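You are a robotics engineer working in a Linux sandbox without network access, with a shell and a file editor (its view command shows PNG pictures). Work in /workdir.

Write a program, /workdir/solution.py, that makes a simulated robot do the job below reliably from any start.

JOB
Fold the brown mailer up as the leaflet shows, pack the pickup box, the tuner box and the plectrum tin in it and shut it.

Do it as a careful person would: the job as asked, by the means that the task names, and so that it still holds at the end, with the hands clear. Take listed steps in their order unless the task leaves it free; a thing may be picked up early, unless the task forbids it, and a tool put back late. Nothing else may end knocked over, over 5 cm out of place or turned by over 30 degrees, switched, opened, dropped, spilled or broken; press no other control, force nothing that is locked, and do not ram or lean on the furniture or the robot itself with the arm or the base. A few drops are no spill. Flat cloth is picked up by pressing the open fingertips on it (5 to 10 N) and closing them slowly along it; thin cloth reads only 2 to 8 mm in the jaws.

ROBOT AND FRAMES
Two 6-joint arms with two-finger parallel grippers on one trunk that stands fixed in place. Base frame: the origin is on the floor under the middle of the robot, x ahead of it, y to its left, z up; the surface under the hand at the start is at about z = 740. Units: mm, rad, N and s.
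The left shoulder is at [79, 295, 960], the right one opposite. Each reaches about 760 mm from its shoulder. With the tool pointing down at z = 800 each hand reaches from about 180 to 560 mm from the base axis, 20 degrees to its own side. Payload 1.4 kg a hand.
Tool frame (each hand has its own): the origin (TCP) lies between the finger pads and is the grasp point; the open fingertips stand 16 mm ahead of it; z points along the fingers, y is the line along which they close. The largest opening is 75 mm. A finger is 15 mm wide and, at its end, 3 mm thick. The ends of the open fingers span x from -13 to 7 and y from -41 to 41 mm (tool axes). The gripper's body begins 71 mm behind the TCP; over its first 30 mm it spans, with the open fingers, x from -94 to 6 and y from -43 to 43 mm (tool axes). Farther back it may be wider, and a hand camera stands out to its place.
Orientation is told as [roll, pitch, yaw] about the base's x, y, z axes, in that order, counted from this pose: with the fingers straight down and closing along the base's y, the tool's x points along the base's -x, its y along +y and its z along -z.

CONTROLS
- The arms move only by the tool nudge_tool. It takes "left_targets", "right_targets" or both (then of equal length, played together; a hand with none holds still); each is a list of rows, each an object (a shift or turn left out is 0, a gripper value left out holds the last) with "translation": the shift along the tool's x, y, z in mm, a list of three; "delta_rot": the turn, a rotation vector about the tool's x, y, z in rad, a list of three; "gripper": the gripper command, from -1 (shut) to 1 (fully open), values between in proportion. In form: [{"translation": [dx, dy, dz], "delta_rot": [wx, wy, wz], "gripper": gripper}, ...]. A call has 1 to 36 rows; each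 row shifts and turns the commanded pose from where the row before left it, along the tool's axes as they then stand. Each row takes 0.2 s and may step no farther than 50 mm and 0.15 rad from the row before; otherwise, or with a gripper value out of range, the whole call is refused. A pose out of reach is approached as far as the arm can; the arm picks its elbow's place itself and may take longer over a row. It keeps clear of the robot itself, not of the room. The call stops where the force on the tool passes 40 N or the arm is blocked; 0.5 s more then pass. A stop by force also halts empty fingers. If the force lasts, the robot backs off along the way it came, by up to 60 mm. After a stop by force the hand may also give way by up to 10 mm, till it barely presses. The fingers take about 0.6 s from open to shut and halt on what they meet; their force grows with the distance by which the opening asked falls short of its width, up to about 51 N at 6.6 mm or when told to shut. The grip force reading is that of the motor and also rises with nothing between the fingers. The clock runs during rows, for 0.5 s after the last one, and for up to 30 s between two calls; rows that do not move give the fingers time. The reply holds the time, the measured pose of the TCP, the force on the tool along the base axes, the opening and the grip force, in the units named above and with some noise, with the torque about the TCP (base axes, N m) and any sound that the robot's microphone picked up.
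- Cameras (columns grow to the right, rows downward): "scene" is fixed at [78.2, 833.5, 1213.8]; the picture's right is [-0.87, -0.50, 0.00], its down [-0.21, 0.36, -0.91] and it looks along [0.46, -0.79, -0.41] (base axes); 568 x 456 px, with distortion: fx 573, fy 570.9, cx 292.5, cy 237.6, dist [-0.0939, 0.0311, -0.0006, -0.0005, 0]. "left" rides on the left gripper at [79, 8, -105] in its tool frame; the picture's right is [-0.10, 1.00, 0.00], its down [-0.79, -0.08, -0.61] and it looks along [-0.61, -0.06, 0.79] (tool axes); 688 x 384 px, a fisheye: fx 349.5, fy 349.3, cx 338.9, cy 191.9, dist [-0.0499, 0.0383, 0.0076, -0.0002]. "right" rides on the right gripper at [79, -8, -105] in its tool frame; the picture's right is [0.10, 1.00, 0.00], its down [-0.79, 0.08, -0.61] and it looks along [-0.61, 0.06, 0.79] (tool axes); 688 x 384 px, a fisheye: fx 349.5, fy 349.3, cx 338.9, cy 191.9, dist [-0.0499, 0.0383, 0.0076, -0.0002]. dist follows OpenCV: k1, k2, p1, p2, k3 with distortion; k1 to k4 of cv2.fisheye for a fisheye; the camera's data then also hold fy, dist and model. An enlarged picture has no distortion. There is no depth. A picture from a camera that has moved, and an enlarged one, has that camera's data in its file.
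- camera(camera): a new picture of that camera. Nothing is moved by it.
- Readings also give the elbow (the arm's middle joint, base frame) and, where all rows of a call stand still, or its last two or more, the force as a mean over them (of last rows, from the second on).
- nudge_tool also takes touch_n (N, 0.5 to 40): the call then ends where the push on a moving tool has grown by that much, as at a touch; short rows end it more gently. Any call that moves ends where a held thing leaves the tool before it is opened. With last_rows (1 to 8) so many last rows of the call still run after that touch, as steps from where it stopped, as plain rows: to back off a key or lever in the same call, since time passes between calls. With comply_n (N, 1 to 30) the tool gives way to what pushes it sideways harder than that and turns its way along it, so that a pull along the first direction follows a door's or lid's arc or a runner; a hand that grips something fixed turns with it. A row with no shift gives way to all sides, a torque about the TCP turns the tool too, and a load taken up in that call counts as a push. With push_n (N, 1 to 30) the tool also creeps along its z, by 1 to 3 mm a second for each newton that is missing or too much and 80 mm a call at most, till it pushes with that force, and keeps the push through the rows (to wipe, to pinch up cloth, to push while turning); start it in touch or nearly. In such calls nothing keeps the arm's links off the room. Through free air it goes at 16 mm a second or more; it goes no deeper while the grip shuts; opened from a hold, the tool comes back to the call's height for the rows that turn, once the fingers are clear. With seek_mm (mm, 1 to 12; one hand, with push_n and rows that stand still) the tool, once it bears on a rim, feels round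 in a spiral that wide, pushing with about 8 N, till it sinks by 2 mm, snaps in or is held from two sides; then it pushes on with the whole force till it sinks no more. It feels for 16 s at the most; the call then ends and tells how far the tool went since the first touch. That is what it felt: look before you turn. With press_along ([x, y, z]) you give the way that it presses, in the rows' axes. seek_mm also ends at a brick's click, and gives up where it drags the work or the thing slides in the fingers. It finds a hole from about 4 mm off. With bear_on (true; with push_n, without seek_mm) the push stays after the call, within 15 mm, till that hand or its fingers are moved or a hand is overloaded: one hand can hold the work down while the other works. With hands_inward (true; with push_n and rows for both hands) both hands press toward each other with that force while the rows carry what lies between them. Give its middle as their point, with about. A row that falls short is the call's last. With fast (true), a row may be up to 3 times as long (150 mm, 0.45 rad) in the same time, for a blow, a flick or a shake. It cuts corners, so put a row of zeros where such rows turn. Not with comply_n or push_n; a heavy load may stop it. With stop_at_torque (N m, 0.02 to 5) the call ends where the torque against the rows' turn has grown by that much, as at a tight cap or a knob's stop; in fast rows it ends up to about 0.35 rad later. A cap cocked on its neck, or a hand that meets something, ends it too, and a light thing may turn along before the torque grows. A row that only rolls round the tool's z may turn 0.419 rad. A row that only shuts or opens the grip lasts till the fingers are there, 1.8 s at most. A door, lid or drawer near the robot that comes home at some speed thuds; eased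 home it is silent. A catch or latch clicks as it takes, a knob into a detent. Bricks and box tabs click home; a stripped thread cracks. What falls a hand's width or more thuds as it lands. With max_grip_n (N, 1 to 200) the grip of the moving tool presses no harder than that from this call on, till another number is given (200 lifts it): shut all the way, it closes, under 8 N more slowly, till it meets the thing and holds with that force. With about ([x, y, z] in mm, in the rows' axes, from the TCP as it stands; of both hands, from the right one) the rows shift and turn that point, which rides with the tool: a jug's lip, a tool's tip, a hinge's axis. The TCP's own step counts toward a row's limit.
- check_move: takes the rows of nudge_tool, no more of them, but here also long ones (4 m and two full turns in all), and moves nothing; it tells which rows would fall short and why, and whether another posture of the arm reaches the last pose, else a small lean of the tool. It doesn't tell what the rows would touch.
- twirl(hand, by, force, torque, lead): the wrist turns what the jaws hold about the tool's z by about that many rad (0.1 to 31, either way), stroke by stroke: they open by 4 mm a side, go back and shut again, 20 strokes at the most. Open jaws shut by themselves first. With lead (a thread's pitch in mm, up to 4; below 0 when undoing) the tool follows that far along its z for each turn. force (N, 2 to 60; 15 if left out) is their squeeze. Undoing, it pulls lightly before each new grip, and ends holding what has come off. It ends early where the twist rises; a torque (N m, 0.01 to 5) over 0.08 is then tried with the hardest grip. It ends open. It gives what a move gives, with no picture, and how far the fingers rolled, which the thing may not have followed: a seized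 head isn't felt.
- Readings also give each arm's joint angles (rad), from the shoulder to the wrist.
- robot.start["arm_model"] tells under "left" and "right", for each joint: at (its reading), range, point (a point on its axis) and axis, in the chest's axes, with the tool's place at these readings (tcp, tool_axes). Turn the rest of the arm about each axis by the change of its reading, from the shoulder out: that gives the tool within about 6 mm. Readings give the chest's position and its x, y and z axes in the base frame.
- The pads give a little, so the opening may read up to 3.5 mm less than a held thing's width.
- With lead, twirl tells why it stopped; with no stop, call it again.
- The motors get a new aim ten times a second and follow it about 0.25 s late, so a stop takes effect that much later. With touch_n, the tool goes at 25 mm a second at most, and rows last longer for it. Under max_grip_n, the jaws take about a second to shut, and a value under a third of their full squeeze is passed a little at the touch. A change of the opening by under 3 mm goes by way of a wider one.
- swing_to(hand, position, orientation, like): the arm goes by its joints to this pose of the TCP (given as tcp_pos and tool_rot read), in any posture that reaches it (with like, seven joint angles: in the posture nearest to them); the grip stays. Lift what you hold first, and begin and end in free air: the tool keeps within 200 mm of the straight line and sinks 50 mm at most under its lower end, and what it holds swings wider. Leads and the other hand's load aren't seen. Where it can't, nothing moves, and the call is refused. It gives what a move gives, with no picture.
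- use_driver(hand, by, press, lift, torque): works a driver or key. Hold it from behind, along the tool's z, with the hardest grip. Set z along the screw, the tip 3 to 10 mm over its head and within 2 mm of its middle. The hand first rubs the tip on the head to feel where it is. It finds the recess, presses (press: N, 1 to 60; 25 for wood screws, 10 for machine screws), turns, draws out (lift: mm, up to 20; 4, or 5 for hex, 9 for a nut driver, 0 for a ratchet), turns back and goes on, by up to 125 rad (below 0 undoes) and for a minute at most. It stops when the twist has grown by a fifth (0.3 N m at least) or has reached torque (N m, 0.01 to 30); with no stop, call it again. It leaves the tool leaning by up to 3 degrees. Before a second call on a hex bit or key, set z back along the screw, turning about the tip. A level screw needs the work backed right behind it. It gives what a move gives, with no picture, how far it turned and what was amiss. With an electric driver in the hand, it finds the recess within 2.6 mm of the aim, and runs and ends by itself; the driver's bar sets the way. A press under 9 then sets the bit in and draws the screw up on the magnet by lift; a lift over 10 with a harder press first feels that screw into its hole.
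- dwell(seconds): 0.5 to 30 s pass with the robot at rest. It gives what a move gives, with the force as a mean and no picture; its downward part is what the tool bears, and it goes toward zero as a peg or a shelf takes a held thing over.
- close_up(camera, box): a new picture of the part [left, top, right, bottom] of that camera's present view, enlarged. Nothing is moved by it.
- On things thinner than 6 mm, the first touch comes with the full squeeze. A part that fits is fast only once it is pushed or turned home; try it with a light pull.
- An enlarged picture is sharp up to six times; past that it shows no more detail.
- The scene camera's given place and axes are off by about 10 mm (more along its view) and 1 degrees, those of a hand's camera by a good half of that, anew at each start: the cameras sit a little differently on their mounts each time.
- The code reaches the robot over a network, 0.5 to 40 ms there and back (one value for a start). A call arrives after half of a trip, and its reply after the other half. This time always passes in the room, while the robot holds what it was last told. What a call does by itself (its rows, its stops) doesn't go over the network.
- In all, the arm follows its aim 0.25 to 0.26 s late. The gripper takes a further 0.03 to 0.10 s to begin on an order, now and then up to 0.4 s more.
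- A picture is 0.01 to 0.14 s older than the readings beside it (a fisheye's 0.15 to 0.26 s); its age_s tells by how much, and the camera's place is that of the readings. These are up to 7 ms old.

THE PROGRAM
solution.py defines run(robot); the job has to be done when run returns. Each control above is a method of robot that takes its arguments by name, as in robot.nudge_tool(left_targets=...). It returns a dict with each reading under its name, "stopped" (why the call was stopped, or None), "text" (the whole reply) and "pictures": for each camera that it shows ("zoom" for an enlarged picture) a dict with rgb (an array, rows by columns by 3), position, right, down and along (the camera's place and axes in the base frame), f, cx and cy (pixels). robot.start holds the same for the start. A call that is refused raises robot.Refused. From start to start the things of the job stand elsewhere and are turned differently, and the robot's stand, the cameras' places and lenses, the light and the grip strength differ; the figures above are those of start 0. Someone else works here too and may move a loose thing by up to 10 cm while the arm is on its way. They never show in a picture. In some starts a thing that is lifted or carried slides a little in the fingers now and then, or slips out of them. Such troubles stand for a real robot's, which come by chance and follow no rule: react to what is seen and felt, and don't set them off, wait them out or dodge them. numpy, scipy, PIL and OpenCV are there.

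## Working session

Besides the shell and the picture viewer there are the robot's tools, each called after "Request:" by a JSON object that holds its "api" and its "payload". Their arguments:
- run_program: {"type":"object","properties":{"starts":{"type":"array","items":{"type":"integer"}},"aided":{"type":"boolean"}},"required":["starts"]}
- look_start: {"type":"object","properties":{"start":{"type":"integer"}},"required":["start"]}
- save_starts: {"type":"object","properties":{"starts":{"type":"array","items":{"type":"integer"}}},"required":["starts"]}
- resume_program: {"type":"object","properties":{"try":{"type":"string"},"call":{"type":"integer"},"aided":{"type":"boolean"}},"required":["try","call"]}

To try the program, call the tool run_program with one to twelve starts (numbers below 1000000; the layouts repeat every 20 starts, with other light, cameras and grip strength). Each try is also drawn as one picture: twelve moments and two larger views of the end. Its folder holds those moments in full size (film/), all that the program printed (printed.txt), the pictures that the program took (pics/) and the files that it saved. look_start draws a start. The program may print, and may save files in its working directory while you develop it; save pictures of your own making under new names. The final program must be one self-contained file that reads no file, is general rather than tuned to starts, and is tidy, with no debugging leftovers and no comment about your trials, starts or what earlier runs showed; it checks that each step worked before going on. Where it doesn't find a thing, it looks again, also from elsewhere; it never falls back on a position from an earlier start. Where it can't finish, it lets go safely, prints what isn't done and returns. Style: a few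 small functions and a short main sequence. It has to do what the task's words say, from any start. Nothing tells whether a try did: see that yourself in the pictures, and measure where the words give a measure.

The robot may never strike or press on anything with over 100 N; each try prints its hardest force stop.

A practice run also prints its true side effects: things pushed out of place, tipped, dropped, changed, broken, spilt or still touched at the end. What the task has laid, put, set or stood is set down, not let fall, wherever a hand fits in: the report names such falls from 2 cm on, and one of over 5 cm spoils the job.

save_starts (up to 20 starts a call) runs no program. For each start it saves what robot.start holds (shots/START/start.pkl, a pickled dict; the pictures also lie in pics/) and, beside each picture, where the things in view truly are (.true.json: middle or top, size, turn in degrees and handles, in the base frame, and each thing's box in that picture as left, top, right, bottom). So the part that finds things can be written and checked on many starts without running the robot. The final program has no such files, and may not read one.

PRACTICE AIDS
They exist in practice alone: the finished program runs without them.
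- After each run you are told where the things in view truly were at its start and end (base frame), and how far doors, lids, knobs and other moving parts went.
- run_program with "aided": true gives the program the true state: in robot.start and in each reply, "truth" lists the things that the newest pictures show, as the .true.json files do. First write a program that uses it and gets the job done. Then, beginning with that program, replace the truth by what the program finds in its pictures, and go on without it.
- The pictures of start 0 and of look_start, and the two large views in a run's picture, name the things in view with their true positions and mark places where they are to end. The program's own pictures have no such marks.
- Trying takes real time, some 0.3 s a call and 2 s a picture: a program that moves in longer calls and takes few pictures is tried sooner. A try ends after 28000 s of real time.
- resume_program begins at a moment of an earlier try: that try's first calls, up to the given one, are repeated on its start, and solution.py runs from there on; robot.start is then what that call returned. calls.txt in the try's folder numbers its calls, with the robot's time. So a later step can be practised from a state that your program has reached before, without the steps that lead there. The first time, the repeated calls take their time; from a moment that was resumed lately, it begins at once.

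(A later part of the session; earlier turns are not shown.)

Request:
{"api": "run_program", "payload": {"starts": [601007,612015,623013,634000,645002,656004,667005,678006,689010,690011,701014,712007], "aided": false}}

```text
start 601007: the program ran to its end; ended at 1063 s after 501 calls; force stops 0; side effects: none; picture: runs/099_start601007/film.png
truly, at the start (base frame, mm): brown mailer middle [371.0, -60.0, 741.0], turned -84.0 degrees; pickup box middle [613.0, 226.0, 749.0], turned -120.0 degrees; brown mailer inside top [374.0, -60.0, 743.0], turned -84.0 degrees; tuner box middle [579.0, -242.0, 748.0], turned -23.0 degrees; plectrum tin middle [673.0, -204.0, 748.0], turned -109.0 degrees; brown mailer right inner wall middle [389.0, -255.0, 741.0], turned to -0.0 degrees (shut 90.0, open 0.0); brown mailer right wall top middle [386.0, -219.0, 741.0], turned to -0.0 degrees (shut 90.0, open 0.0); brown mailer left inner wall middle [352.0, 135.0, 741.0], turned to -0.0 degrees (shut 90.0, open 0.0); brown mailer left wall top middle [355.0, 99.0, 741.0], turned to -0.0 degrees (shut 90.0, open 0.0); brown mailer left outer wall middle [359.0, 62.0, 741.0], turned to -0.0 degrees (shut 90.0, open 0.0); brown mailer right outer wall middle [382.0, -182.0, 741.0], turned to -0.0 degrees (shut 90.0, open 0.0); brown mailer left front ear middle [276.0, 39.0, 741.0], turned to -0.0 degrees (shut 90.0, open 0.0); red plug middle [433.0, -375.0, 747.0], turned -90.0 degrees; brown mailer right front ear middle [297.0, -175.0, 741.0], turned to -0.0 degrees (shut 90.0, open 0.0); brown mailer right back ear middle [465.0, -159.0, 741.0], turned to 0.0 degrees (shut 90.0, open 0.0); brown mailer left back ear middle [444.0, 55.0, 741.0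], turned to 0.0 degrees (shut 90.0, open 0.0)
truly, at the end (base frame, mm): brown mailer middle [388.0, 8.0, 741.0], turned -90.0 degrees; brown mailer left wall top middle [389.0, 93.0, 809.0], turned to 93.3 degrees (shut 90.0, open 0.0); brown mailer right wall top middle [388.0, -77.0, 810.0], turned to 87.7 degrees (shut 90.0, open 0.0); brown mailer left outer wall middle [389.0, 97.0, 776.0], turned to 89.6 degrees (shut 90.0, open 0.0); brown mailer right outer wall middle [387.0, -80.0, 776.0], turned to 89.6 degrees (shut 90.0, open 0.0); brown mailer left inner wall middle [389.0, 90.0, 776.0], turned to 86.1 degrees (shut 90.0, open 0.0); brown mailer left lid wing middle [391.0, 79.0, 783.0], turned to 103.1 degrees (shut 90.0, open 0.0); brown mailer right inner wall middle [388.0, -73.0, 777.0], turned to 91.7 degrees (shut 90.0, open 0.0); brown mailer right lid wing middle [390.0, -63.0, 783.0], turned to 103.1 degrees (shut 90.0, open 0.0); brown mailer lid middle [388.0, 8.0, 807.0], turned to 91.5 degrees (shut 90.0, open 0.0); brown mailer front wall middle [336.0, 9.0, 775.0], turned to 88.7 degrees (shut 90.0, open 0.0); red plug middle [433.0, -375.0, 747.0], turned -90.0 degrees; red patch lead middle [334.0, -405.0, 743.0]; red plug middle [433.0, -435.0, 747.0], turned -90.0 degrees; teal t-shirt middle [421.0, 501.0, 784.0]; yellow plug middle [423.0, -495.0, 745.0], turned -90.0 degrees
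truly, parts that move: brown mailer right inner wall turns from 90 (shut) to 0 (open) degrees: -0 at the start, -0 to 133.4 on the way, 91.7 at the end; brown mailer right wall top turns from 90 (shut) to 0 (open) degrees: -0 at the start, -0 to 90.6 on the way, 87.7 at the end; brown mailer left inner wall turns from 90 (shut) to 0 (open) degrees: -0 at the start, -0 to 110.3 on the way, 86.1 at the end; brown mailer left wall top turns from 90 (shut) to 0 (open) degrees: -0 at the start, -0.1 to 94.4 on the way, 93.3 at the end; brown mailer left outer wall turns from 90 (shut) to 0 (open) degrees: -0 at the start, -0 to 90.4 on the way, 89.6 at the end; brown mailer right outer wall turns from 90 (shut) to 0 (open) degrees: -0 at the start, -0 to 90.5 on the way, 89.6 at the end; brown mailer left front ear turns from 90 (shut) to 0 (open) degrees: -0 at the start, -0 to 152.7 on the way, 89.4 at the end; brown mailer right front ear turns from 90 (shut) to 0 (open) degrees: -0 at the start, -0 to 158.4 on the way, 89.4 at the end
The mailer is folded, packed and shut.

start 612015: the program ran to its end; ended at 1100 s after 526 calls; force stops 0; side effects: none; picture: runs/099_start612015/film.png
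truly, at the start (base frame, mm): brown mailer middle [315.0, -21.0, 741.0], turned -71.0 degrees; pickup box middle [466.0, 276.0, 749.0], turned 121.0 degrees; brown mailer inside top [319.0, -20.0, 743.0], turned -71.0 degrees; tuner box middle [484.0, -162.0, 748.0], turned -4.0 degrees; plectrum tin middle [591.0, -224.0, 748.0], turned -114.0 degrees; brown mailer right wall top middle [367.0, -173.0, 741.0], turned to -0.0 degrees (shut 90.0, open 0.0); brown mailer right inner wall middle [379.0, -207.0, 741.0], turned to -0.0 degrees (shut 90.0, open 0.0); brown mailer left back ear middle [359.0, 108.0, 741.0], turned to 0.0 degrees (shut 90.0, open 0.0); brown mailer right outer wall middle [355.0, -137.0, 741.0], turned to -0.0 degrees (shut 90.0, open 0.0); brown mailer right front ear middle [271.0, -151.0, 741.0], turned to -0.0 degrees (shut 90.0, open 0.0); brown mailer left lid wing middle [441.0, 130.0, 741.0], turned to 0.0 degrees (shut 90.0, open 0.0); brown mailer left wall top middle [263.0, 130.0, 741.0], turned to -0.0 degrees (shut 90.0, open 0.0); brown mailer left outer wall middle [275.0, 94.0, 741.0], turned to -0.0 degrees (shut 90.0, open 0.0); brown mailer left inner wall middle [251.0, 164.0, 741.0], turned to -0.0 degrees (shut 90.0, open 0.0); brown mailer right back ear middle [429.0, -96.0, 741.0], turned to 0.0 degrees (shut 90.0, open 0.0); red plug middle [383.0, -325.0, 747.0], turned -90.0 degrees
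truly, at the end (base frame, mm): brown mailer middle [384.0, 63.0, 741.0], turned -91.0 degrees; brown mailer right wall top middle [382.0, -22.0, 810.0], turned to 90.1 degrees (shut 90.0, open 0.0); brown mailer left wall top middle [386.0, 148.0, 809.0], turned to 93.0 degrees (shut 90.0, open 0.0); brown mailer right outer wall middle [382.0, -25.0, 776.0], turned to 89.6 degrees (shut 90.0, open 0.0); brown mailer left outer wall middle [386.0, 152.0, 776.0], turned to 89.6 degrees (shut 90.0, open 0.0); brown mailer right inner wall middle [382.0, -18.0, 776.0], turned to 89.2 degrees (shut 90.0, open 0.0); brown mailer right lid wing middle [384.0, -8.0, 783.0], turned to 103.1 degrees (shut 90.0, open 0.0); brown mailer left inner wall middle [386.0, 145.0, 776.0], turned to 86.4 degrees (shut 90.0, open 0.0); brown mailer left lid wing middle [388.0, 135.0, 783.0], turned to 103.2 degrees (shut 90.0, open 0.0); brown mailer lid middle [384.0, 63.0, 807.0], turned to 91.5 degrees (shut 90.0, open 0.0); brown mailer front wall middle [332.0, 65.0, 775.0], turned to 89.2 degrees (shut 90.0, open 0.0); red plug middle [383.0, -325.0, 747.0], turned -90.0 degrees; red patch lead middle [284.0, -355.0, 743.0]; red plug middle [383.0, -385.0, 747.0], turned -90.0 degrees; teal t-shirt middle [371.0, 551.0, 784.0]; yellow plug middle [373.0, -445.0, 745.0], turned -90.0 degrees
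truly, parts that move: brown mailer right wall top turns from 90 (shut) to 0 (open) degrees: -0 at the start, -0 to 92.6 on the way, 90.1 at the end; brown mailer right inner wall turns from 90 (shut) to 0 (open) degrees: -0 at the start, -0 to 135.6 on the way, 89.2 at the end; brown mailer left back ear turns from 90 (shut) to 0 (open) degrees: 0 at the start, -40 to 145.4 on the way, 89.5 at the end; brown mailer right outer wall turns from 90 (shut) to 0 (open) degrees: -0 at the start, -0 to 90.4 on the way, 89.6 at the end; brown mailer right front ear turns from 90 (shut) to 0 (open) degrees: -0 at the start, -4.6 to 165.9 on the way, 89.5 at the end; brown mailer left lid wing turns from 90 (shut) to 0 (open) degrees: 0 at the start, 0 to 172 on the way, 103.2 at the end; brown mailer left wall top turns from 90 (shut) to 0 (open) degrees: -0 at the start, -0.3 to 94.4 on the way, 93 at the end; brown mailer left outer wall turns from 90 (shut) to 0 (open) degrees: -0 at the start, -0 to 90.4 on the way, 89.6 at the end
The mailer is folded, packed and shut.

start 623013: the program ran to its end; ended at 1093 s after 519 calls; force stops 0; side effects: none; picture: runs/099_start623013/film.png
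truly, at the start (base frame, mm): brown mailer middle [351.0, -18.0, 741.0], turned -121.0 degrees; pickup box middle [529.0, 73.0, 749.0], turned -16.0 degrees; brown mailer inside top [354.0, -20.0, 743.0], turned -121.0 degrees; tuner box middle [397.0, -294.0, 748.0], turned -138.0 degrees; plectrum tin middle [505.0, -309.0, 748.0], turned 53.0 degrees; brown mailer front wall middle [278.0, 25.0, 741.0], turned to 0.0 degrees (shut 90.0, open 0.0); brown mailer right back ear middle [368.0, -153.0, 741.0], turned to 0.0 degrees (shut 90.0, open 0.0); brown mailer right inner wall middle [251.0, -187.0, 741.0], turned to -0.0 degrees (shut 90.0, open 0.0); brown mailer right wall top middle [269.0, -156.0, 741.0], turned to -0.0 degrees (shut 90.0, open 0.0); brown mailer left front ear middle [333.0, 117.0, 741.0], turned to -0.0 degrees (shut 90.0, open 0.0); brown mailer right outer wall middle [289.0, -123.0, 741.0], turned to -0.0 degrees (shut 90.0, open 0.0); brown mailer right lid wing middle [444.0, -192.0, 741.0], turned to 0.0 degrees (shut 90.0, open 0.0); brown mailer right front ear middle [224.0, -68.0, 741.0], turned to -0.0 degrees (shut 90.0, open 0.0); brown mailer left outer wall middle [413.0, 87.0, 741.0], turned to -0.0 degrees (shut 90.0, open 0.0); brown mailer left wall top middle [432.0, 120.0, 741.0], turned to -0.0 degrees (shut 90.0, open 0.0); brown mailer back wall middle [425.0, -62.0, 741.0], turned to -0.0 degrees (shut 90.0, open 0.0)
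truly, at the end (base frame, mm): brown mailer middle [406.0, -76.0, 741.0], turned -95.0 degrees; brown mailer right wall top middle [398.0, -161.0, 810.0], turned to 88.7 degrees (shut 90.0, open 0.0); brown mailer left wall top middle [413.0, 9.0, 809.0], turned to 94.0 degrees (shut 90.0, open 0.0); brown mailer right outer wall middle [398.0, -164.0, 776.0], turned to 89.6 degrees (shut 90.0, open 0.0); brown mailer right inner wall middle [399.0, -157.0, 777.0], turned to 90.7 degrees (shut 90.0, open 0.0); brown mailer right lid wing middle [401.0, -147.0, 783.0], turned to 103.2 degrees (shut 90.0, open 0.0); brown mailer left outer wall middle [413.0, 12.0, 776.0], turned to 89.6 degrees (shut 90.0, open 0.0); brown mailer left inner wall middle [413.0, 5.0, 776.0], turned to 85.4 degrees (shut 90.0, open 0.0); brown mailer left lid wing middle [414.0, -5.0, 783.0], turned to 103.2 degrees (shut 90.0, open 0.0); brown mailer lid middle [406.0, -76.0, 807.0], turned to 91.5 degrees (shut 90.0, open 0.0); brown mailer front wall middle [354.0, -71.0, 775.0], turned to 89.1 degrees (shut 90.0, open 0.0); red plug middle [333.0, -475.0, 747.0], turned -90.0 degrees; red patch lead middle [234.0, -505.0, 743.0]; teal t-shirt middle [321.0, 401.0, 784.0]; red plug middle [333.0, -535.0, 747.0], turned -90.0 degrees; yellow plug middle [323.0, -595.0, 745.0], turned -90.0 degrees
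truly, parts that move: brown mailer front wall turns from 90 (shut) to 0 (open) degrees: 0 at the start, 0 to 130.7 on the way, 89.1 at the end; brown mailer right back ear turns from 90 (shut) to 0 (open) degrees: 0 at the start, -21.9 to 139.7 on the way, 89.5 at the end; brown mailer right inner wall turns from 90 (shut) to 0 (open) degrees: -0 at the start, -0.1 to 134 on the way, 90.7 at the end; brown mailer right wall top turns from 90 (shut) to 0 (open) degrees: -0 at the start, -1.6 to 91.1 on the way, 88.7 at the end; brown mailer left front ear turns from 90 (shut) to 0 (open) degrees: -0 at the start, -0 to 156 on the way, 89.5 at the end; brown mailer right outer wall turns from 90 (shut) to 0 (open) degrees: -0 at the start, -0 to 90.5 on the way, 89.6 at the end; brown mailer right lid wing turns from 90 (shut) to 0 (open) degrees: 0 at the start, -0.2 to 172 on the way, 103.2 at the end; brown mailer right front ear turns from 90 (shut) to 0 (open) degrees: -0 at the start, -0 to 160.3 on the way, 89.4 at the end
The mailer is folded, packed and shut.

start 634000: the program ran to its end; ended at 1123 s after 514 calls; force stops 0; side effects: none; picture: runs/099_start634000/film.png
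truly, at the start (base frame, mm): brown mailer middle [378.0, 131.0, 741.0], turned -112.0 degrees; pickup box middle [510.0, 378.0, 749.0], turned -94.0 degrees; brown mailer inside top [382.0, 129.0, 743.0], turned -112.0 degrees; tuner box middle [480.0, -163.0, 748.0], turned -37.0 degrees; plectrum tin middle [357.0, -183.0, 748.0], turned -171.0 degrees; yellow power lead middle [285.0, -425.0, 743.0]; yellow plug middle [373.0, -455.0, 745.0], turned -90.0 degrees; yellow plug middle [373.0, -395.0, 745.0], turned -90.0 degrees; brown mailer left front ear middle [341.0, 262.0, 741.0], turned to -0.0 degrees (shut 90.0, open 0.0); red plug middle [383.0, -335.0, 747.0], turned -90.0 degrees; brown mailer front wall middle [299.0, 163.0, 741.0], turned to 0.0 degrees (shut 90.0, open 0.0); red patch lead middle [284.0, -305.0, 743.0]; white plug middle [373.0, -516.0, 745.0], turned -90.0 degrees; brown mailer left outer wall middle [425.0, 244.0, 741.0], turned to -0.0 degrees (shut 90.0, open 0.0); brown mailer left wall top middle [439.0, 279.0, 741.0], turned to -0.0 degrees (shut 90.0, open 0.0); red plug middle [383.0, -275.0, 747.0], turned -90.0 degrees
truly, at the end (base frame, mm): brown mailer middle [401.0, 98.0, 741.0], turned -95.0 degrees; brown mailer right wall top middle [393.0, 14.0, 810.0], turned to 88.1 degrees (shut 90.0, open 0.0); brown mailer left wall top middle [408.0, 183.0, 809.0], turned to 91.3 degrees (shut 90.0, open 0.0); brown mailer right outer wall middle [393.0, 10.0, 776.0], turned to 89.6 degrees (shut 90.0, open 0.0); brown mailer right inner wall middle [393.0, 17.0, 777.0], turned to 91.3 degrees (shut 90.0, open 0.0); brown mailer right lid wing middle [396.0, 27.0, 783.0], turned to 103.2 degrees (shut 90.0, open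 0.0); brown mailer left outer wall middle [409.0, 187.0, 776.0], turned to 89.6 degrees (shut 90.0, open 0.0); brown mailer left inner wall middle [408.0, 180.0, 776.0], turned to 88.1 degrees (shut 90.0, open 0.0); brown mailer left lid wing middle [409.0, 169.0, 783.0], turned to 103.2 degrees (shut 90.0, open 0.0); brown mailer lid middle [401.0, 98.0, 807.0], turned to 91.5 degrees (shut 90.0, open 0.0); brown mailer front wall middle [349.0, 103.0, 775.0], turned to 89.2 degrees (shut 90.0, open 0.0); red plug middle [383.0, -275.0, 747.0], turned -90.0 degrees; red patch lead middle [284.0, -305.0, 743.0]; red plug middle [383.0, -335.0, 747.0], turned -90.0 degrees; teal t-shirt middle [371.0, 601.0, 784.0]; yellow plug middle [373.0, -395.0, 745.0], turned -90.0 degrees
truly, parts that move: brown mailer left front ear turns from 90 (shut) to 0 (open) degrees: -0 at the start, -4.1 to 160.2 on the way, 89.9 at the end; brown mailer front wall turns from 90 (shut) to 0 (open) degrees: 0 at the start, 0 to 136.8 on the way, 89.2 at the end; brown mailer left outer wall turns from 90 (shut) to 0 (open) degrees: -0 at the start, -0 to 90.4 on the way, 89.6 at the end; brown mailer left wall top turns from 90 (shut) to 0 (open) degrees: -0 at the start, -0 to 92.3 on the way, 91.3 at the end; brown mailer left inner wall turns from 90 (shut) to 0 (open) degrees: -0 at the start, -0 to 136.1 on the way, 88.1 at the end; brown mailer right outer wall turns from 90 (shut) to 0 (open) degrees: 0 at the start, 0 to 90.4 on the way, 89.6 at the end; brown mailer right front ear turns from 90 (shut) to 0 (open) degrees: -0 at the start, -4.1 to 150.6 on the way, 89.4 at the end; brown mailer right wall top turns from 90 (shut) to 0 (open) degrees: -0 at the start, -0.1 to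 90.9 on the way, 88.1 at the end
The mailer is folded, packed and shut.

start 645002: the program ran to its end; ended at 1168 s after 551 calls; force stops 1, the hardest at 40 N; side effects: none; picture: runs/099_start645002/film.png
truly, at the start (base frame, mm): brown mailer middle [373.0, 4.0, 741.0], turned -57.0 degrees; pickup box middle [605.0, 321.0, 749.0], turned 54.0 degrees; brown mailer inside top [376.0, 6.0, 743.0], turned -57.0 degrees; tuner box middle [588.0, -64.0, 748.0], turned -172.0 degrees; plectrum tin middle [637.0, -169.0, 748.0], turned 138.0 degrees; brown mailer right front ear middle [362.0, -132.0, 741.0], turned to -0.0 degrees (shut 90.0, open 0.0); brown mailer front wall middle [301.0, -43.0, 741.0], turned to 0.0 degrees (shut 90.0, open 0.0); brown mailer right outer wall middle [440.0, -98.0, 741.0], turned to -0.0 degrees (shut 90.0, open 0.0); brown mailer left outer wall middle [305.0, 106.0, 741.0], turned to -0.0 degrees (shut 90.0, open 0.0); brown mailer left wall top middle [284.0, 137.0, 741.0], turned to -0.0 degrees (shut 90.0, open 0.0); brown mailer left inner wall middle [264.0, 167.0, 741.0], turned to -0.0 degrees (shut 90.0, open 0.0); brown mailer right wall top middle [461.0, -130.0, 741.0], turned to -0.0 degrees (shut 90.0, open 0.0); brown mailer left back ear middle [383.0, 140.0, 741.0], turned to 0.0 degrees (shut 90.0, open 0.0); brown mailer left front ear middle [243.0, 47.0, 741.0], turned to -0.0 degrees (shut 90.0, open 0.0); brown mailer right inner wall middle [481.0, -160.0, 741.0], turned to -0.0 degrees (shut 90.0, open 0.0); red patch lead middle [334.0, -305.0, 743.0]
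truly, at the end (base frame, mm): brown mailer middle [377.0, 81.0, 741.0], turned -90.0 degrees; brown mailer left wall top middle [377.0, 166.0, 809.0], turned to 94.0 degrees (shut 90.0, open 0.0); brown mailer right wall top middle [378.0, -5.0, 810.0], turned to 88.9 degrees (shut 90.0, open 0.0); brown mailer left outer wall middle [377.0, 169.0, 776.0], turned to 89.6 degrees (shut 90.0, open 0.0); brown mailer left inner wall middle [377.0, 162.0, 776.0], turned to 85.4 degrees (shut 90.0, open 0.0); brown mailer right outer wall middle [378.0, -8.0, 776.0], turned to 89.6 degrees (shut 90.0, open 0.0); brown mailer left lid wing middle [379.0, 152.0, 783.0], turned to 103.1 degrees (shut 90.0, open 0.0); brown mailer right inner wall middle [378.0, -1.0, 777.0], turned to 90.5 degrees (shut 90.0, open 0.0); brown mailer right lid wing middle [380.0, 9.0, 783.0], turned to 103.1 degrees (shut 90.0, open 0.0); brown mailer lid middle [377.0, 81.0, 807.0], turned to 91.5 degrees (shut 90.0, open 0.0); brown mailer front wall middle [325.0, 80.0, 775.0], turned to 89.0 degrees (shut 90.0, open 0.0); red patch lead middle [334.0, -305.0, 743.0]; red plug middle [433.0, -275.0, 747.0], turned -90.0 degrees; red plug middle [433.0, -335.0, 747.0], turned -90.0 degrees; yellow plug middle [423.0, -395.0, 745.0], turned -90.0 degrees; yellow power lead middle [334.0, -425.0, 743.0]
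truly, parts that move: brown mailer right front ear turns from 90 (shut) to 0 (open) degrees: -0 at the start, -4.6 to 152.9 on the way, 89.4 at the end; brown mailer front wall turns from 90 (shut) to 0 (open) degrees: 0 at the start, 0 to 137.1 on the way, 89 at the end; brown mailer right outer wall turns from 90 (shut) to 0 (open) degrees: -0 at the start, -0 to 90.4 on the way, 89.6 at the end; brown mailer left outer wall turns from 90 (shut) to 0 (open) degrees: -0 at the start, -0 to 90.5 on the way, 89.6 at the end; brown mailer left wall top turns from 90 (shut) to 0 (open) degrees: -0 at the start, -0.4 to 94.4 on the way, 94 at the end; brown mailer left inner wall turns from 90 (shut) to 0 (open) degrees: -0 at the start, -0.2 to 109.6 on the way, 85.4 at the end; brown mailer right wall top turns from 90 (shut) to 0 (open) degrees: -0 at the start, -0 to 98.7 on the way, 88.9 at the end; brown mailer left back ear turns from 90 (shut) to 0 (open) degrees: 0 at the start, -40.7 to 143.4 on the way, 89.5 at the end
Trouble with the right side: stopped in row 19 (left hand): the force on the tool passed its limit at 40 N (the readings are from after the stop); the commanded pose is now the measured one
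The mailer is folded, packed and shut.

start 656004: the program ran to its end; ended at 1058 s after 501 calls; force stops 0; side effects: none; picture: runs/099_start656004/film.png
truly, at the start (base frame, mm): brown mailer middle [350.0, 23.0, 741.0], turned -88.0 degrees; pickup box middle [485.0, 279.0, 749.0], turned 94.0 degrees; brown mailer inside top [354.0, 23.0, 743.0], turned -88.0 degrees; tuner box middle [460.0, -209.0, 748.0], turned -97.0 degrees; plectrum tin middle [578.0, -170.0, 748.0], turned 2.0 degrees; brown mailer left outer wall middle [346.0, 146.0, 741.0], turned to -0.0 degrees (shut 90.0, open 0.0); brown mailer left front ear middle [263.0, 128.0, 741.0], turned to -0.0 degrees (shut 90.0, open 0.0); brown mailer left wall top middle [345.0, 183.0, 741.0], turned to -0.0 degrees (shut 90.0, open 0.0); brown mailer front wall middle [265.0, 21.0, 741.0], turned to 0.0 degrees (shut 90.0, open 0.0); brown mailer left back ear middle [431.0, 133.0, 741.0], turned to 0.0 degrees (shut 90.0, open 0.0); brown mailer left inner wall middle [344.0, 219.0, 741.0], turned to -0.0 degrees (shut 90.0, open 0.0); brown mailer back wall middle [435.0, 26.0, 741.0], turned to -0.0 degrees (shut 90.0, open 0.0); brown mailer right wall top middle [354.0, -137.0, 741.0], turned to -0.0 degrees (shut 90.0, open 0.0); brown mailer right outer wall middle [353.0, -99.0, 741.0], turned to -0.0 degrees (shut 90.0, open 0.0); brown mailer right front ear middle [269.0, -87.0, 741.0], turned to -0.0 degrees (shut 90.0, open 0.0); brown mailer right inner wall middle [355.0, -173.0, 741.0], turned to -0.0 degrees (shut 90.0, open 0.0)
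truly, at the end (base frame, mm): brown mailer right wall top middle [383.0, -28.0, 809.0], turned to 91.4 degrees (shut 90.0, open 0.0); brown mailer left wall top middle [385.0, 142.0, 809.0], turned to 92.9 degrees (shut 90.0, open 0.0); brown mailer right outer wall middle [383.0, -31.0, 776.0], turned to 89.6 degrees (shut 90.0, open 0.0); brown mailer left outer wall middle [385.0, 146.0, 776.0], turned to 89.6 degrees (shut 90.0, open 0.0); brown mailer right inner wall middle [383.0, -24.0, 776.0], turned to 88.0 degrees (shut 90.0, open 0.0); brown mailer left inner wall middle [385.0, 138.0, 776.0], turned to 86.5 degrees (shut 90.0, open 0.0); brown mailer right lid wing middle [386.0, -14.0, 783.0], turned to 103.1 degrees (shut 90.0, open 0.0); brown mailer left lid wing middle [387.0, 128.0, 783.0], turned to 103.2 degrees (shut 90.0, open 0.0); brown mailer lid middle [384.0, 57.0, 807.0], turned to 91.5 degrees (shut 90.0, open 0.0); brown mailer front wall middle [332.0, 58.0, 775.0], turned to 88.9 degrees (shut 90.0, open 0.0); red plug middle [383.0, -325.0, 747.0], turned -90.0 degrees; red patch lead middle [284.0, -355.0, 743.0]; red plug middle [383.0, -385.0, 747.0], turned -90.0 degrees; teal t-shirt middle [371.0, 551.0, 784.0]; yellow plug middle [373.0, -445.0, 745.0], turned -90.0 degrees; yellow power lead middle [284.0, -475.0, 743.0]
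truly, parts that move: brown mailer left outer wall turns from 90 (shut) to 0 (open) degrees: -0 at the start, -0 to 90.4 on the way, 89.6 at the end; brown mailer left front ear turns from 90 (shut) to 0 (open) degrees: -0 at the start, -0.1 to 155.5 on the way, 89.7 at the end; brown mailer left wall top turns from 90 (shut) to 0 (open) degrees: -0 at the start, -0.1 to 94.3 on the way, 92.9 at the end; brown mailer front wall turns from 90 (shut) to 0 (open) degrees: 0 at the start, 0 to 133.4 on the way, 88.9 at the end; brown mailer left back ear turns from 90 (shut) to 0 (open) degrees: 0 at the start, -19.9 to 140.1 on the way, 89.5 at the end; brown mailer left inner wall turns from 90 (shut) to 0 (open) degrees: -0 at the start, -0 to 135 on the way, 86.5 at the end; brown mailer back wall turns from 90 (shut) to 0 (open) degrees: -0 at the start, -0.1 to 143.7 on the way, 91.1 at the end; brown mailer right wall top turns from 90 (shut) to 0 (open) degrees: -0 at the start, -0 to 95.2 on the way, 91.4 at the end
The mailer is folded, packed and shut.

start 667005: the program ran to its end; ended at 1125 s after 552 calls; force stops 0; side effects: none; picture: runs/099_start667005/film.png
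truly, at the start (base frame, mm): brown mailer middle [351.0, 14.0, 741.0], turned -78.0 degrees; pickup box middle [577.0, 213.0, 749.0], turned -113.0 degrees; brown mailer inside top [355.0, 14.0, 743.0], turned -78.0 degrees; tuner box middle [424.0, -273.0, 748.0], turned -86.0 degrees; plectrum tin middle [563.0, -224.0, 748.0], turned 77.0 degrees; brown mailer left outer wall middle [325.0, 133.0, 741.0], turned to -0.0 degrees (shut 90.0, open 0.0); brown mailer right inner wall middle [393.0, -178.0, 741.0], turned to -0.0 degrees (shut 90.0, open 0.0); brown mailer left wall top middle [317.0, 170.0, 741.0], turned to -0.0 degrees (shut 90.0, open 0.0); brown mailer right wall top middle [385.0, -143.0, 741.0], turned to -0.0 degrees (shut 90.0, open 0.0); brown mailer left front ear middle [246.0, 101.0, 741.0], turned to -0.0 degrees (shut 90.0, open 0.0); brown mailer right outer wall middle [377.0, -106.0, 741.0], turned to -0.0 degrees (shut 90.0, open 0.0); brown mailer left inner wall middle [309.0, 205.0, 741.0], turned to -0.0 degrees (shut 90.0, open 0.0); brown mailer left back ear middle [410.0, 137.0, 741.0], turned to 0.0 degrees (shut 90.0, open 0.0); brown mailer right front ear middle [292.0, -110.0, 741.0], turned to -0.0 degrees (shut 90.0, open 0.0); brown mailer front wall middle [268.0, -5.0, 741.0], turned to 0.0 degrees (shut 90.0, open 0.0); brown mailer back wall middle [435.0, 32.0, 741.0], turned to -0.0 degrees (shut 90.0, open 0.0)
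truly, at the end (base frame, mm): brown mailer right wall top middle [386.0, -124.0, 810.0], turned to 89.2 degrees (shut 90.0, open 0.0); brown mailer left wall top middle [388.0, 47.0, 809.0], turned to 93.9 degrees (shut 90.0, open 0.0); brown mailer right outer wall middle [386.0, -127.0, 776.0], turned to 89.6 degrees (shut 90.0, open 0.0); brown mailer left outer wall middle [388.0, 50.0, 776.0], turned to 89.6 degrees (shut 90.0, open 0.0); brown mailer right inner wall middle [386.0, -120.0, 776.0], turned to 90.2 degrees (shut 90.0, open 0.0); brown mailer left inner wall middle [388.0, 43.0, 776.0], turned to 85.4 degrees (shut 90.0, open 0.0); brown mailer right lid wing middle [388.0, -110.0, 783.0], turned to 103.0 degrees (shut 90.0, open 0.0); brown mailer left lid wing middle [389.0, 33.0, 783.0], turned to 103.0 degrees (shut 90.0, open 0.0); brown mailer lid middle [387.0, -39.0, 807.0], turned to 91.5 degrees (shut 90.0, open 0.0); brown mailer front wall middle [334.0, -38.0, 775.0], turned to 87.9 degrees (shut 90.0, open 0.0); brown mailer tuck flap middle [338.0, -38.0, 774.0], turned to 88.1 degrees (shut 90.0, open 0.0); red plug middle [383.0, -425.0, 747.0], turned -90.0 degrees; red patch lead middle [284.0, -455.0, 743.0]; red plug middle [383.0, -485.0, 747.0], turned -90.0 degrees; teal t-shirt middle [371.0, 451.0, 784.0]; yellow plug middle [373.0, -545.0, 745.0], turned -90.0 degrees
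truly, parts that move: brown mailer left outer wall turns from 90 (shut) to 0 (open) degrees: -0 at the start, -0 to 90.4 on the way, 89.6 at the end; brown mailer right inner wall turns from 90 (shut) to 0 (open) degrees: -0 at the start, -0 to 136.3 on the way, 90.2 at the end; brown mailer left wall top turns from 90 (shut) to 0 (open) degrees: -0 at the start, -0.1 to 94.4 on the way, 93.9 at the end; brown mailer right wall top turns from 90 (shut) to 0 (open) degrees: -0 at the start, -0 to 91.7 on the way, 89.2 at the end; brown mailer left front ear turns from 90 (shut) to 0 (open) degrees: -0 at the start, -0 to 155.6 on the way, 89.4 at the end; brown mailer right outer wall turns from 90 (shut) to 0 (open) degrees: -0 at the start, -0 to 90.5 on the way, 89.6 at the end; brown mailer left inner wall turns from 90 (shut) to 0 (open) degrees: -0 at the start, -0.1 to 109.3 on the way, 85.4 at the end; brown mailer left back ear turns from 90 (shut) to 0 (open) degrees: 0 at the start, -25.4 to 139.8 on the way, 89.4 at the end
The mailer is folded, packed and shut.

start 678006: the program ran to its end; ended at 1083 s after 512 calls; force stops 0; side effects: none; picture: runs/099_start678006/film.png
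truly, at the start (base frame, mm): brown mailer middle [374.0, -3.0, 741.0], turned -84.0 degrees; pickup box middle [516.0, 250.0, 749.0], turned 51.0 degrees; brown mailer inside top [378.0, -3.0, 743.0], turned -84.0 degrees; tuner box middle [513.0, -213.0, 748.0], turned -7.0 degrees; plectrum tin middle [654.0, -186.0, 748.0], turned 161.0 degrees; brown mailer left front ear middle [279.0, 95.0, 741.0], turned to -0.0 degrees (shut 90.0, open 0.0); brown mailer left outer wall middle [361.0, 119.0, 741.0], turned to -0.0 degrees (shut 90.0, open 0.0); brown mailer left wall top middle [357.0, 156.0, 741.0], turned to -0.0 degrees (shut 90.0, open 0.0); yellow power lead middle [334.0, -475.0, 743.0]; brown mailer left inner wall middle [353.0, 192.0, 741.0], turned to -0.0 degrees (shut 90.0, open 0.0); white plug middle [423.0, -566.0, 745.0], turned -90.0 degrees; yellow plug middle [423.0, -505.0, 745.0], turned -90.0 degrees; brown mailer front wall middle [289.0, -12.0, 741.0], turned to 0.0 degrees (shut 90.0, open 0.0); brown mailer left back ear middle [446.0, 113.0, 741.0], turned to 0.0 degrees (shut 90.0, open 0.0); yellow plug middle [423.0, -445.0, 745.0], turned -90.0 degrees; red patch lead middle [334.0, -355.0, 743.0]
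truly, at the end (base frame, mm): brown mailer left wall top middle [377.0, 136.0, 809.0], turned to 93.1 degrees (shut 90.0, open 0.0); brown mailer right wall top middle [387.0, -34.0, 810.0], turned to 89.1 degrees (shut 90.0, open 0.0); brown mailer left outer wall middle [377.0, 139.0, 776.0], turned to 89.6 degrees (shut 90.0, open 0.0); brown mailer left inner wall middle [378.0, 132.0, 776.0], turned to 86.3 degrees (shut 90.0, open 0.0); brown mailer right outer wall middle [387.0, -38.0, 776.0], turned to 89.6 degrees (shut 90.0, open 0.0); brown mailer left lid wing middle [380.0, 122.0, 783.0], turned to 103.2 degrees (shut 90.0, open 0.0); brown mailer right inner wall middle [387.0, -31.0, 776.0], turned to 90.2 degrees (shut 90.0, open 0.0); brown mailer right lid wing middle [388.0, -20.0, 783.0], turned to 103.2 degrees (shut 90.0, open 0.0); brown mailer lid middle [383.0, 51.0, 807.0], turned to 91.5 degrees (shut 90.0, open 0.0); brown mailer front wall middle [330.0, 48.0, 775.0], turned to 89.2 degrees (shut 90.0, open 0.0); red patch lead middle [334.0, -355.0, 743.0]; red plug middle [433.0, -325.0, 747.0], turned -90.0 degrees; red plug middle [433.0, -385.0, 747.0], turned -90.0 degrees; teal t-shirt middle [421.0, 551.0, 784.0]; yellow plug middle [423.0, -445.0, 745.0], turned -90.0 degrees; yellow power lead middle [334.0, -475.0, 743.0]
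truly, parts that move: brown mailer left front ear turns from 90 (shut) to 0 (open) degrees: -0 at the start, -5.6 to 156.5 on the way, 89.8 at the end; brown mailer left outer wall turns from 90 (shut) to 0 (open) degrees: -0 at the start, -0 to 90.4 on the way, 89.6 at the end; brown mailer left wall top turns from 90 (shut) to 0 (open) degrees: -0 at the start, -0.1 to 94.3 on the way, 93.1 at the end; brown mailer left inner wall turns from 90 (shut) to 0 (open) degrees: -0 at the start, -0.1 to 133.9 on the way, 86.3 at the end; brown mailer front wall turns from 90 (shut) to 0 (open) degrees: 0 at the start, 0 to 137.7 on the way, 89.2 at the end; brown mailer left back ear turns from 90 (shut) to 0 (open) degrees: 0 at the start, -44.5 to 147.8 on the way, 89.5 at the end; brown mailer right inner wall turns from 90 (shut) to 0 (open) degrees: -0 at the start, -0 to 138.1 on the way, 90.2 at the end; brown mailer right wall top turns from 90 (shut) to 0 (open) degrees: -0 at the start, -0 to 92.5 on the way, 89.1 at the end
The mailer is folded, packed and shut.

start 689010: the program ran to its end; ended at 1029 s after 475 calls; force stops 0; side effects: none; picture: runs/099_start689010/film.png
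truly, at the start (base frame, mm): brown mailer middle [395.0, 79.0, 741.0], turned -104.0 degrees; pickup box middle [557.0, 275.0, 749.0], turned -118.0 degrees; brown mailer inside top [399.0, 78.0, 743.0], turned -104.0 degrees; tuner box middle [462.0, -190.0, 748.0], turned -165.0 degrees; plectrum tin middle [612.0, -156.0, 748.0], turned 160.0 degrees; brown mailer left front ear middle [339.0, 204.0, 741.0], turned to -0.0 degrees (shut 90.0, open 0.0); brown mailer right inner wall middle [349.0, -111.0, 741.0], turned to -0.0 degrees (shut 90.0, open 0.0); brown mailer left outer wall middle [424.0, 198.0, 741.0], turned to -0.0 degrees (shut 90.0, open 0.0); brown mailer right wall top middle [358.0, -76.0, 741.0], turned to -0.0 degrees (shut 90.0, open 0.0); brown mailer left wall top middle [433.0, 235.0, 741.0], turned to -0.0 degrees (shut 90.0, open 0.0); brown mailer front wall middle [313.0, 100.0, 741.0], turned to 0.0 degrees (shut 90.0, open 0.0); brown mailer left inner wall middle [442.0, 270.0, 741.0], turned to -0.0 degrees (shut 90.0, open 0.0); brown mailer right outer wall middle [366.0, -40.0, 741.0], turned to -0.0 degrees (shut 90.0, open 0.0); brown mailer right back ear middle [452.0, -45.0, 741.0], turned to 0.0 degrees (shut 90.0, open 0.0); brown mailer left back ear middle [503.0, 164.0, 741.0], turned to 0.0 degrees (shut 90.0, open 0.0); red plug middle [433.0, -325.0, 747.0], turned -90.0 degrees
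truly, at the end (base frame, mm): brown mailer middle [413.0, 74.0, 741.0], turned -94.0 degrees; brown mailer right wall top middle [408.0, -11.0, 810.0], turned to 89.4 degrees (shut 90.0, open 0.0); brown mailer left wall top middle [419.0, 159.0, 809.0], turned to 92.7 degrees (shut 90.0, open 0.0); brown mailer right front ear middle [377.0, -9.0, 775.0], turned to 89.4 degrees (shut 90.0, open 0.0); brown mailer left front ear middle [388.0, 161.0, 775.0], turned to 89.9 degrees (shut 90.0, open 0.0); brown mailer right outer wall middle [407.0, -14.0, 776.0], turned to 89.6 degrees (shut 90.0, open 0.0); brown mailer right inner wall middle [408.0, -7.0, 776.0], turned to 90.0 degrees (shut 90.0, open 0.0); brown mailer left outer wall middle [419.0, 163.0, 776.0], turned to 89.6 degrees (shut 90.0, open 0.0); brown mailer right lid wing middle [411.0, 3.0, 783.0], turned to 103.2 degrees (shut 90.0, open 0.0); brown mailer left inner wall middle [418.0, 155.0, 776.0], turned to 86.6 degrees (shut 90.0, open 0.0); brown mailer left lid wing middle [420.0, 145.0, 783.0], turned to 103.2 degrees (shut 90.0, open 0.0); brown mailer lid middle [413.0, 74.0, 807.0], turned to 91.5 degrees (shut 90.0, open 0.0); brown mailer front wall middle [360.0, 78.0, 775.0], turned to 87.0 degrees (shut 90.0, open 0.0); brown mailer tuck flap middle [364.0, 77.0, 774.0], turned to 88.0 degrees (shut 90.0, open 0.0); red plug middle [433.0, -325.0, 747.0], turned -90.0 degrees; red patch lead middle [334.0, -355.0, 743.0]
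truly, parts that move: brown mailer left front ear turns from 90 (shut) to 0 (open) degrees: -0 at the start, -5 to 160.2 on the way, 89.9 at the end; brown mailer right inner wall turns from 90 (shut) to 0 (open) degrees: -0 at the start, -0 to 109.5 on the way, 90 at the end; brown mailer left outer wall turns from 90 (shut) to 0 (open) degrees: -0 at the start, -0 to 90.5 on the way, 89.6 at the end; brown mailer right wall top turns from 90 (shut) to 0 (open) degrees: -0 at the start, -0 to 96.3 on the way, 89.4 at the end; brown mailer left wall top turns from 90 (shut) to 0 (open) degrees: -0 at the start, -0 to 94.3 on the way, 92.7 at the end; brown mailer front wall turns from 90 (shut) to 0 (open) degrees: 0 at the start, 0 to 137.3 on the way, 87 at the end; brown mailer left inner wall turns from 90 (shut) to 0 (open) degrees: -0 at the start, -0 to 136.4 on the way, 86.6 at the end; brown mailer right outer wall turns from 90 (shut) to 0 (open) degrees: -0 at the start, -0.3 to 90.4 on the way, 89.6 at the end
The mailer is folded, packed and shut.

start 690011: the program ran to its end; ended at 1058 s after 497 calls; force stops 0; side effects: none; picture: runs/099_start690011/film.png
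truly, at the start (base frame, mm): brown mailer middle [306.0, 58.0, 741.0], turned -89.0 degrees; pickup box middle [563.0, 291.0, 749.0], turned -32.0 degrees; brown mailer inside top [310.0, 58.0, 743.0], turned -89.0 degrees; tuner box middle [446.0, -137.0, 748.0], turned -48.0 degrees; plectrum tin middle [472.0, -229.0, 748.0], turned -157.0 degrees; brown mailer right inner wall middle [311.0, -138.0, 741.0], turned to -0.0 degrees (shut 90.0, open 0.0); brown mailer right wall top middle [310.0, -102.0, 741.0], turned to -0.0 degrees (shut 90.0, open 0.0); brown mailer right outer wall middle [309.0, -65.0, 741.0], turned to -0.0 degrees (shut 90.0, open 0.0); brown mailer left outer wall middle [303.0, 180.0, 741.0], turned to -0.0 degrees (shut 90.0, open 0.0); brown mailer left wall top middle [302.0, 218.0, 741.0], turned to -0.0 degrees (shut 90.0, open 0.0); brown mailer left back ear middle [387.0, 168.0, 741.0], turned to 0.0 degrees (shut 90.0, open 0.0); brown mailer right back ear middle [393.0, -48.0, 741.0], turned to 0.0 degrees (shut 90.0, open 0.0); brown mailer right front ear middle [225.0, -52.0, 741.0], turned to -0.0 degrees (shut 90.0, open 0.0); brown mailer left inner wall middle [301.0, 254.0, 741.0], turned to -0.0 degrees (shut 90.0, open 0.0); brown mailer left front ear middle [219.0, 163.0, 741.0], turned to -0.0 degrees (shut 90.0, open 0.0); brown mailer left lid wing middle [472.0, 164.0, 741.0], turned to 0.0 degrees (shut 90.0, open 0.0)
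truly, at the end (base frame, mm): brown mailer middle [395.0, 51.0, 741.0], turned -90.0 degrees; brown mailer right wall top middle [395.0, -35.0, 810.0], turned to 86.8 degrees (shut 90.0, open 0.0); brown mailer left wall top middle [396.0, 136.0, 809.0], turned to 92.9 degrees (shut 90.0, open 0.0); brown mailer right outer wall middle [395.0, -38.0, 776.0], turned to 89.6 degrees (shut 90.0, open 0.0); brown mailer left outer wall middle [396.0, 139.0, 776.0], turned to 89.6 degrees (shut 90.0, open 0.0); brown mailer right inner wall middle [395.0, -31.0, 777.0], turned to 92.6 degrees (shut 90.0, open 0.0); brown mailer right lid wing middle [397.0, -21.0, 783.0], turned to 103.1 degrees (shut 90.0, open 0.0); brown mailer left inner wall middle [396.0, 132.0, 776.0], turned to 86.5 degrees (shut 90.0, open 0.0); brown mailer left lid wing middle [398.0, 122.0, 783.0], turned to 103.1 degrees (shut 90.0, open 0.0); brown mailer lid middle [396.0, 51.0, 807.0], turned to 91.5 degrees (shut 90.0, open 0.0); brown mailer front wall middle [343.0, 51.0, 775.0], turned to 87.9 degrees (shut 90.0, open 0.0); brown mailer tuck flap middle [346.0, 51.0, 774.0], turned to 88.1 degrees (shut 90.0, open 0.0); brown mailer back wall middle [446.0, 50.0, 776.0], turned to 91.1 degrees (shut 90.0, open 0.0); red plug middle [383.0, -325.0, 747.0], turned -90.0 degrees; red patch lead middle [284.0, -355.0, 743.0]; red plug middle [383.0, -385.0, 747.0], turned -90.0 degrees
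truly, parts that move: brown mailer right inner wall turns from 90 (shut) to 0 (open) degrees: -0 at the start, -0 to 137 on the way, 92.6 at the end; brown mailer right wall top turns from 90 (shut) to 0 (open) degrees: -0 at the start, -0 to 89.2 on the way, 86.8 at the end; brown mailer right outer wall turns from 90 (shut) to 0 (open) degrees: -0 at the start, -0 to 90.4 on the way, 89.6 at the end; brown mailer left outer wall turns from 90 (shut) to 0 (open) degrees: -0 at the start, -0 to 90.4 on the way, 89.6 at the end; brown mailer left wall top turns from 90 (shut) to 0 (open) degrees: -0 at the start, -0 to 94.3 on the way, 92.9 at the end; brown mailer left back ear turns from 90 (shut) to 0 (open) degrees: 0 at the start, -46.3 to 153.1 on the way, 89.4 at the end; brown mailer right back ear turns from 90 (shut) to 0 (open) degrees: 0 at the start, -50.2 to 144.7 on the way, 89.5 at the end; brown mailer right front ear turns from 90 (shut) to 0 (open) degrees: -0 at the start, -3.9 to 153.8 on the way, 89.4 at the end
The mailer is folded, packed and shut.

start 701014: the program ran to its end; ended at 1058 s after 491 calls; force stops 0; side effects: none; picture: runs/099_start701014/film.png
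truly, at the start (base frame, mm): brown mailer middle [406.0, -94.0, 741.0], turned -76.0 degrees; pickup box middle [557.0, 149.0, 749.0], turned 29.0 degrees; brown mailer inside top [410.0, -93.0, 743.0], turned -76.0 degrees; tuner box middle [555.0, -321.0, 748.0], turned 82.0 degrees; plectrum tin middle [648.0, -288.0, 748.0], turned -26.0 degrees; brown mailer left front ear middle [298.0, -10.0, 741.0], turned to -0.0 degrees (shut 90.0, open 0.0); brown mailer right front ear middle [351.0, -219.0, 741.0], turned to -0.0 degrees (shut 90.0, open 0.0); brown mailer left wall top middle [367.0, 61.0, 741.0], turned to -0.0 degrees (shut 90.0, open 0.0); brown mailer left inner wall middle [358.0, 97.0, 741.0], turned to -0.0 degrees (shut 90.0, open 0.0); brown mailer left outer wall middle [376.0, 25.0, 741.0], turned to -0.0 degrees (shut 90.0, open 0.0); brown mailer right outer wall middle [436.0, -212.0, 741.0], turned to -0.0 degrees (shut 90.0, open 0.0); brown mailer front wall middle [323.0, -114.0, 741.0], turned to 0.0 degrees (shut 90.0, open 0.0); brown mailer right wall top middle [445.0, -249.0, 741.0], turned to -0.0 degrees (shut 90.0, open 0.0); brown mailer right inner wall middle [454.0, -284.0, 741.0], turned to -0.0 degrees (shut 90.0, open 0.0); brown mailer left back ear middle [461.0, 31.0, 741.0], turned to 0.0 degrees (shut 90.0, open 0.0); red plug middle [433.0, -425.0, 747.0], turned -90.0 degrees
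truly, at the end (base frame, mm): brown mailer right wall top middle [375.0, -114.0, 810.0], turned to 88.3 degrees (shut 90.0, open 0.0); brown mailer left wall top middle [382.0, 56.0, 809.0], turned to 92.9 degrees (shut 90.0, open 0.0); brown mailer left outer wall middle [383.0, 60.0, 776.0], turned to 89.6 degrees (shut 90.0, open 0.0); brown mailer right outer wall middle [375.0, -117.0, 776.0], turned to 89.6 degrees (shut 90.0, open 0.0); brown mailer left inner wall middle [382.0, 52.0, 776.0], turned to 86.5 degrees (shut 90.0, open 0.0); brown mailer right inner wall middle [376.0, -110.0, 777.0], turned to 91.0 degrees (shut 90.0, open 0.0); brown mailer left lid wing middle [384.0, 42.0, 783.0], turned to 103.2 degrees (shut 90.0, open 0.0); brown mailer right lid wing middle [378.0, -100.0, 783.0], turned to 103.1 degrees (shut 90.0, open 0.0); brown mailer lid middle [379.0, -29.0, 807.0], turned to 91.5 degrees (shut 90.0, open 0.0); brown mailer front wall middle [327.0, -27.0, 775.0], turned to 89.0 degrees (shut 90.0, open 0.0); red patch lead middle [334.0, -455.0, 743.0]; red plug middle [433.0, -425.0, 747.0], turned -90.0 degrees; teal t-shirt middle [421.0, 451.0, 784.0]; red plug middle [433.0, -485.0, 747.0], turned -90.0 degrees; yellow plug middle [423.0, -545.0, 745.0], turned -90.0 degrees; yellow power lead middle [334.0, -575.0, 743.0]
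truly, parts that move: brown mailer left front ear turns from 90 (shut) to 0 (open) degrees: -0 at the start, -3.1 to 155.2 on the way, 89.4 at the end; brown mailer right front ear turns from 90 (shut) to 0 (open) degrees: -0 at the start, -3.1 to 155.3 on the way, 89.4 at the end; brown mailer left wall top turns from 90 (shut) to 0 (open) degrees: -0 at the start, -0.1 to 94.3 on the way, 92.9 at the end; brown mailer left inner wall turns from 90 (shut) to 0 (open) degrees: -0 at the start, -0.1 to 134.4 on the way, 86.5 at the end; brown mailer left outer wall turns from 90 (shut) to 0 (open) degrees: -0 at the start, -0 to 90.4 on the way, 89.6 at the end; brown mailer right outer wall turns from 90 (shut) to 0 (open) degrees: -0 at the start, -0 to 90.4 on the way, 89.6 at the end; brown mailer front wall turns from 90 (shut) to 0 (open) degrees: 0 at the start, 0 to 136.2 on the way, 89 at the end; brown mailer right wall top turns from 90 (shut) to 0 (open) degrees: -0 at the start, -0 to 90.9 on the way, 88.3 at the end
The mailer is folded, packed and shut.

start 712007: the program ran to its end; ended at 911 s after 453 calls; force stops 0; side effects: none; picture: runs/099_start712007/film.png
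truly, at the start (base frame, mm): brown mailer middle [371.0, -60.0, 741.0], turned -84.0 degrees; pickup box middle [613.0, 226.0, 749.0], turned -120.0 degrees; brown mailer inside top [374.0, -60.0, 743.0], turned -84.0 degrees; tuner box middle [579.0, -242.0, 748.0], turned -23.0 degrees; plectrum tin middle [673.0, -204.0, 748.0], turned -109.0 degrees; brown mailer left wall top middle [355.0, 99.0, 741.0], turned to -0.0 degrees (shut 90.0, open 0.0); brown mailer left outer wall middle [359.0, 62.0, 741.0], turned to -0.0 degrees (shut 90.0, open 0.0); brown mailer left inner wall middle [352.0, 135.0, 741.0], turned to -0.0 degrees (shut 90.0, open 0.0); brown mailer left front ear middle [276.0, 39.0, 741.0], turned to -0.0 degrees (shut 90.0, open 0.0); brown mailer left back ear middle [444.0, 55.0, 741.0], turned to 0.0 degrees (shut 90.0, open 0.0); brown mailer front wall middle [286.0, -68.0, 741.0], turned to 0.0 degrees (shut 90.0, open 0.0); brown mailer right wall top middle [386.0, -219.0, 741.0], turned to -0.0 degrees (shut 90.0, open 0.0); brown mailer right front ear middle [297.0, -175.0, 741.0], turned to -0.0 degrees (shut 90.0, open 0.0); brown mailer right outer wall middle [382.0, -182.0, 741.0], turned to -0.0 degrees (shut 90.0, open 0.0); brown mailer right inner wall middle [389.0, -255.0, 741.0], turned to -0.0 degrees (shut 90.0, open 0.0); brown mailer back wall middle [456.0, -52.0, 741.0], turned to -0.0 degrees (shut 90.0, open 0.0)
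truly, at the end (base frame, mm): brown mailer middle [390.0, 7.0, 741.0], turned -89.0 degrees; pickup box middle [405.0, 10.0, 752.0], turned 91.0 degrees; brown mailer inside top [394.0, 7.0, 743.0], turned -89.0 degrees; tuner box middle [407.0, 8.0, 769.0], turned 92.0 degrees; plectrum tin middle [673.0, -204.0, 748.0], turned -109.0 degrees; brown mailer left lid wing middle [446.0, 109.0, 859.0], turned to 16.7 degrees (shut 90.0, open 0.0); brown mailer right lid wing middle [458.0, -93.0, 858.0], turned to 0.0 degrees (shut 90.0, open 0.0); brown mailer left wall top middle [388.0, 92.0, 810.0], turned to 90.3 degrees (shut 90.0, open 0.0); brown mailer right wall top middle [392.0, -78.0, 810.0], turned to 90.2 degrees (shut 90.0, open 0.0); brown mailer tuck flap middle [466.0, 9.0, 938.0], turned to 0.3 degrees (shut 90.0, open 0.0); brown mailer left outer wall middle [387.0, 95.0, 776.0], turned to 89.6 degrees (shut 90.0, open 0.0); brown mailer right outer wall middle [392.0, -82.0, 776.0], turned to 89.6 degrees (shut 90.0, open 0.0); brown mailer left inner wall middle [388.0, 88.0, 776.0], turned to 89.1 degrees (shut 90.0, open 0.0); brown mailer right inner wall middle [392.0, -75.0, 776.0], turned to 89.2 degrees (shut 90.0, open 0.0); brown mailer left back ear middle [420.0, 93.0, 776.0], turned to 89.4 degrees (shut 90.0, open 0.0); brown mailer right back ear middle [425.0, -78.0, 776.0], turned to 89.4 degrees (shut 90.0, open 0.0)
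truly, parts that move: brown mailer left wall top turns from 90 (shut) to 0 (open) degrees: -0 at the start, -0.1 to 90.4 on the way, 90.3 at the end; brown mailer left outer wall turns from 90 (shut) to 0 (open) degrees: -0 at the start, -0 to 90.4 on the way, 89.6 at the end; brown mailer left inner wall turns from 90 (shut) to 0 (open) degrees: -0 at the start, -0.1 to 134.1 on the way, 89.1 at the end; brown mailer left front ear turns from 90 (shut) to 0 (open) degrees: -0 at the start, -0 to 153.9 on the way, 89.5 at the end; brown mailer left back ear turns from 90 (shut) to 0 (open) degrees: 0 at the start, -22.8 to 139 on the way, 89.4 at the end; brown mailer front wall turns from 90 (shut) to 0 (open) degrees: 0 at the start, 0 to 132.6 on the way, 90 at the end; brown mailer right wall top turns from 90 (shut) to 0 (open) degrees: -0 at the start, -0.2 to 91.4 on the way, 90.2 at the end; brown mailer right front ear turns from 90 (shut) to 0 (open) degrees: -0 at the start, -0 to 156.6 on the way, 89.5 at the end
Trouble with packing the plectrum tin: the plectrum tin is out of reach
Trouble with packing the plectrum tin: the plectrum tin is out of reach
Trouble with packing the plectrum tin: the plectrum tin is out of reach
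Trouble with packing the plectrum tin: the plectrum tin is out of reach
Not done: packing the plectrum tin and all that comes after it (it does not come out as it should).
```

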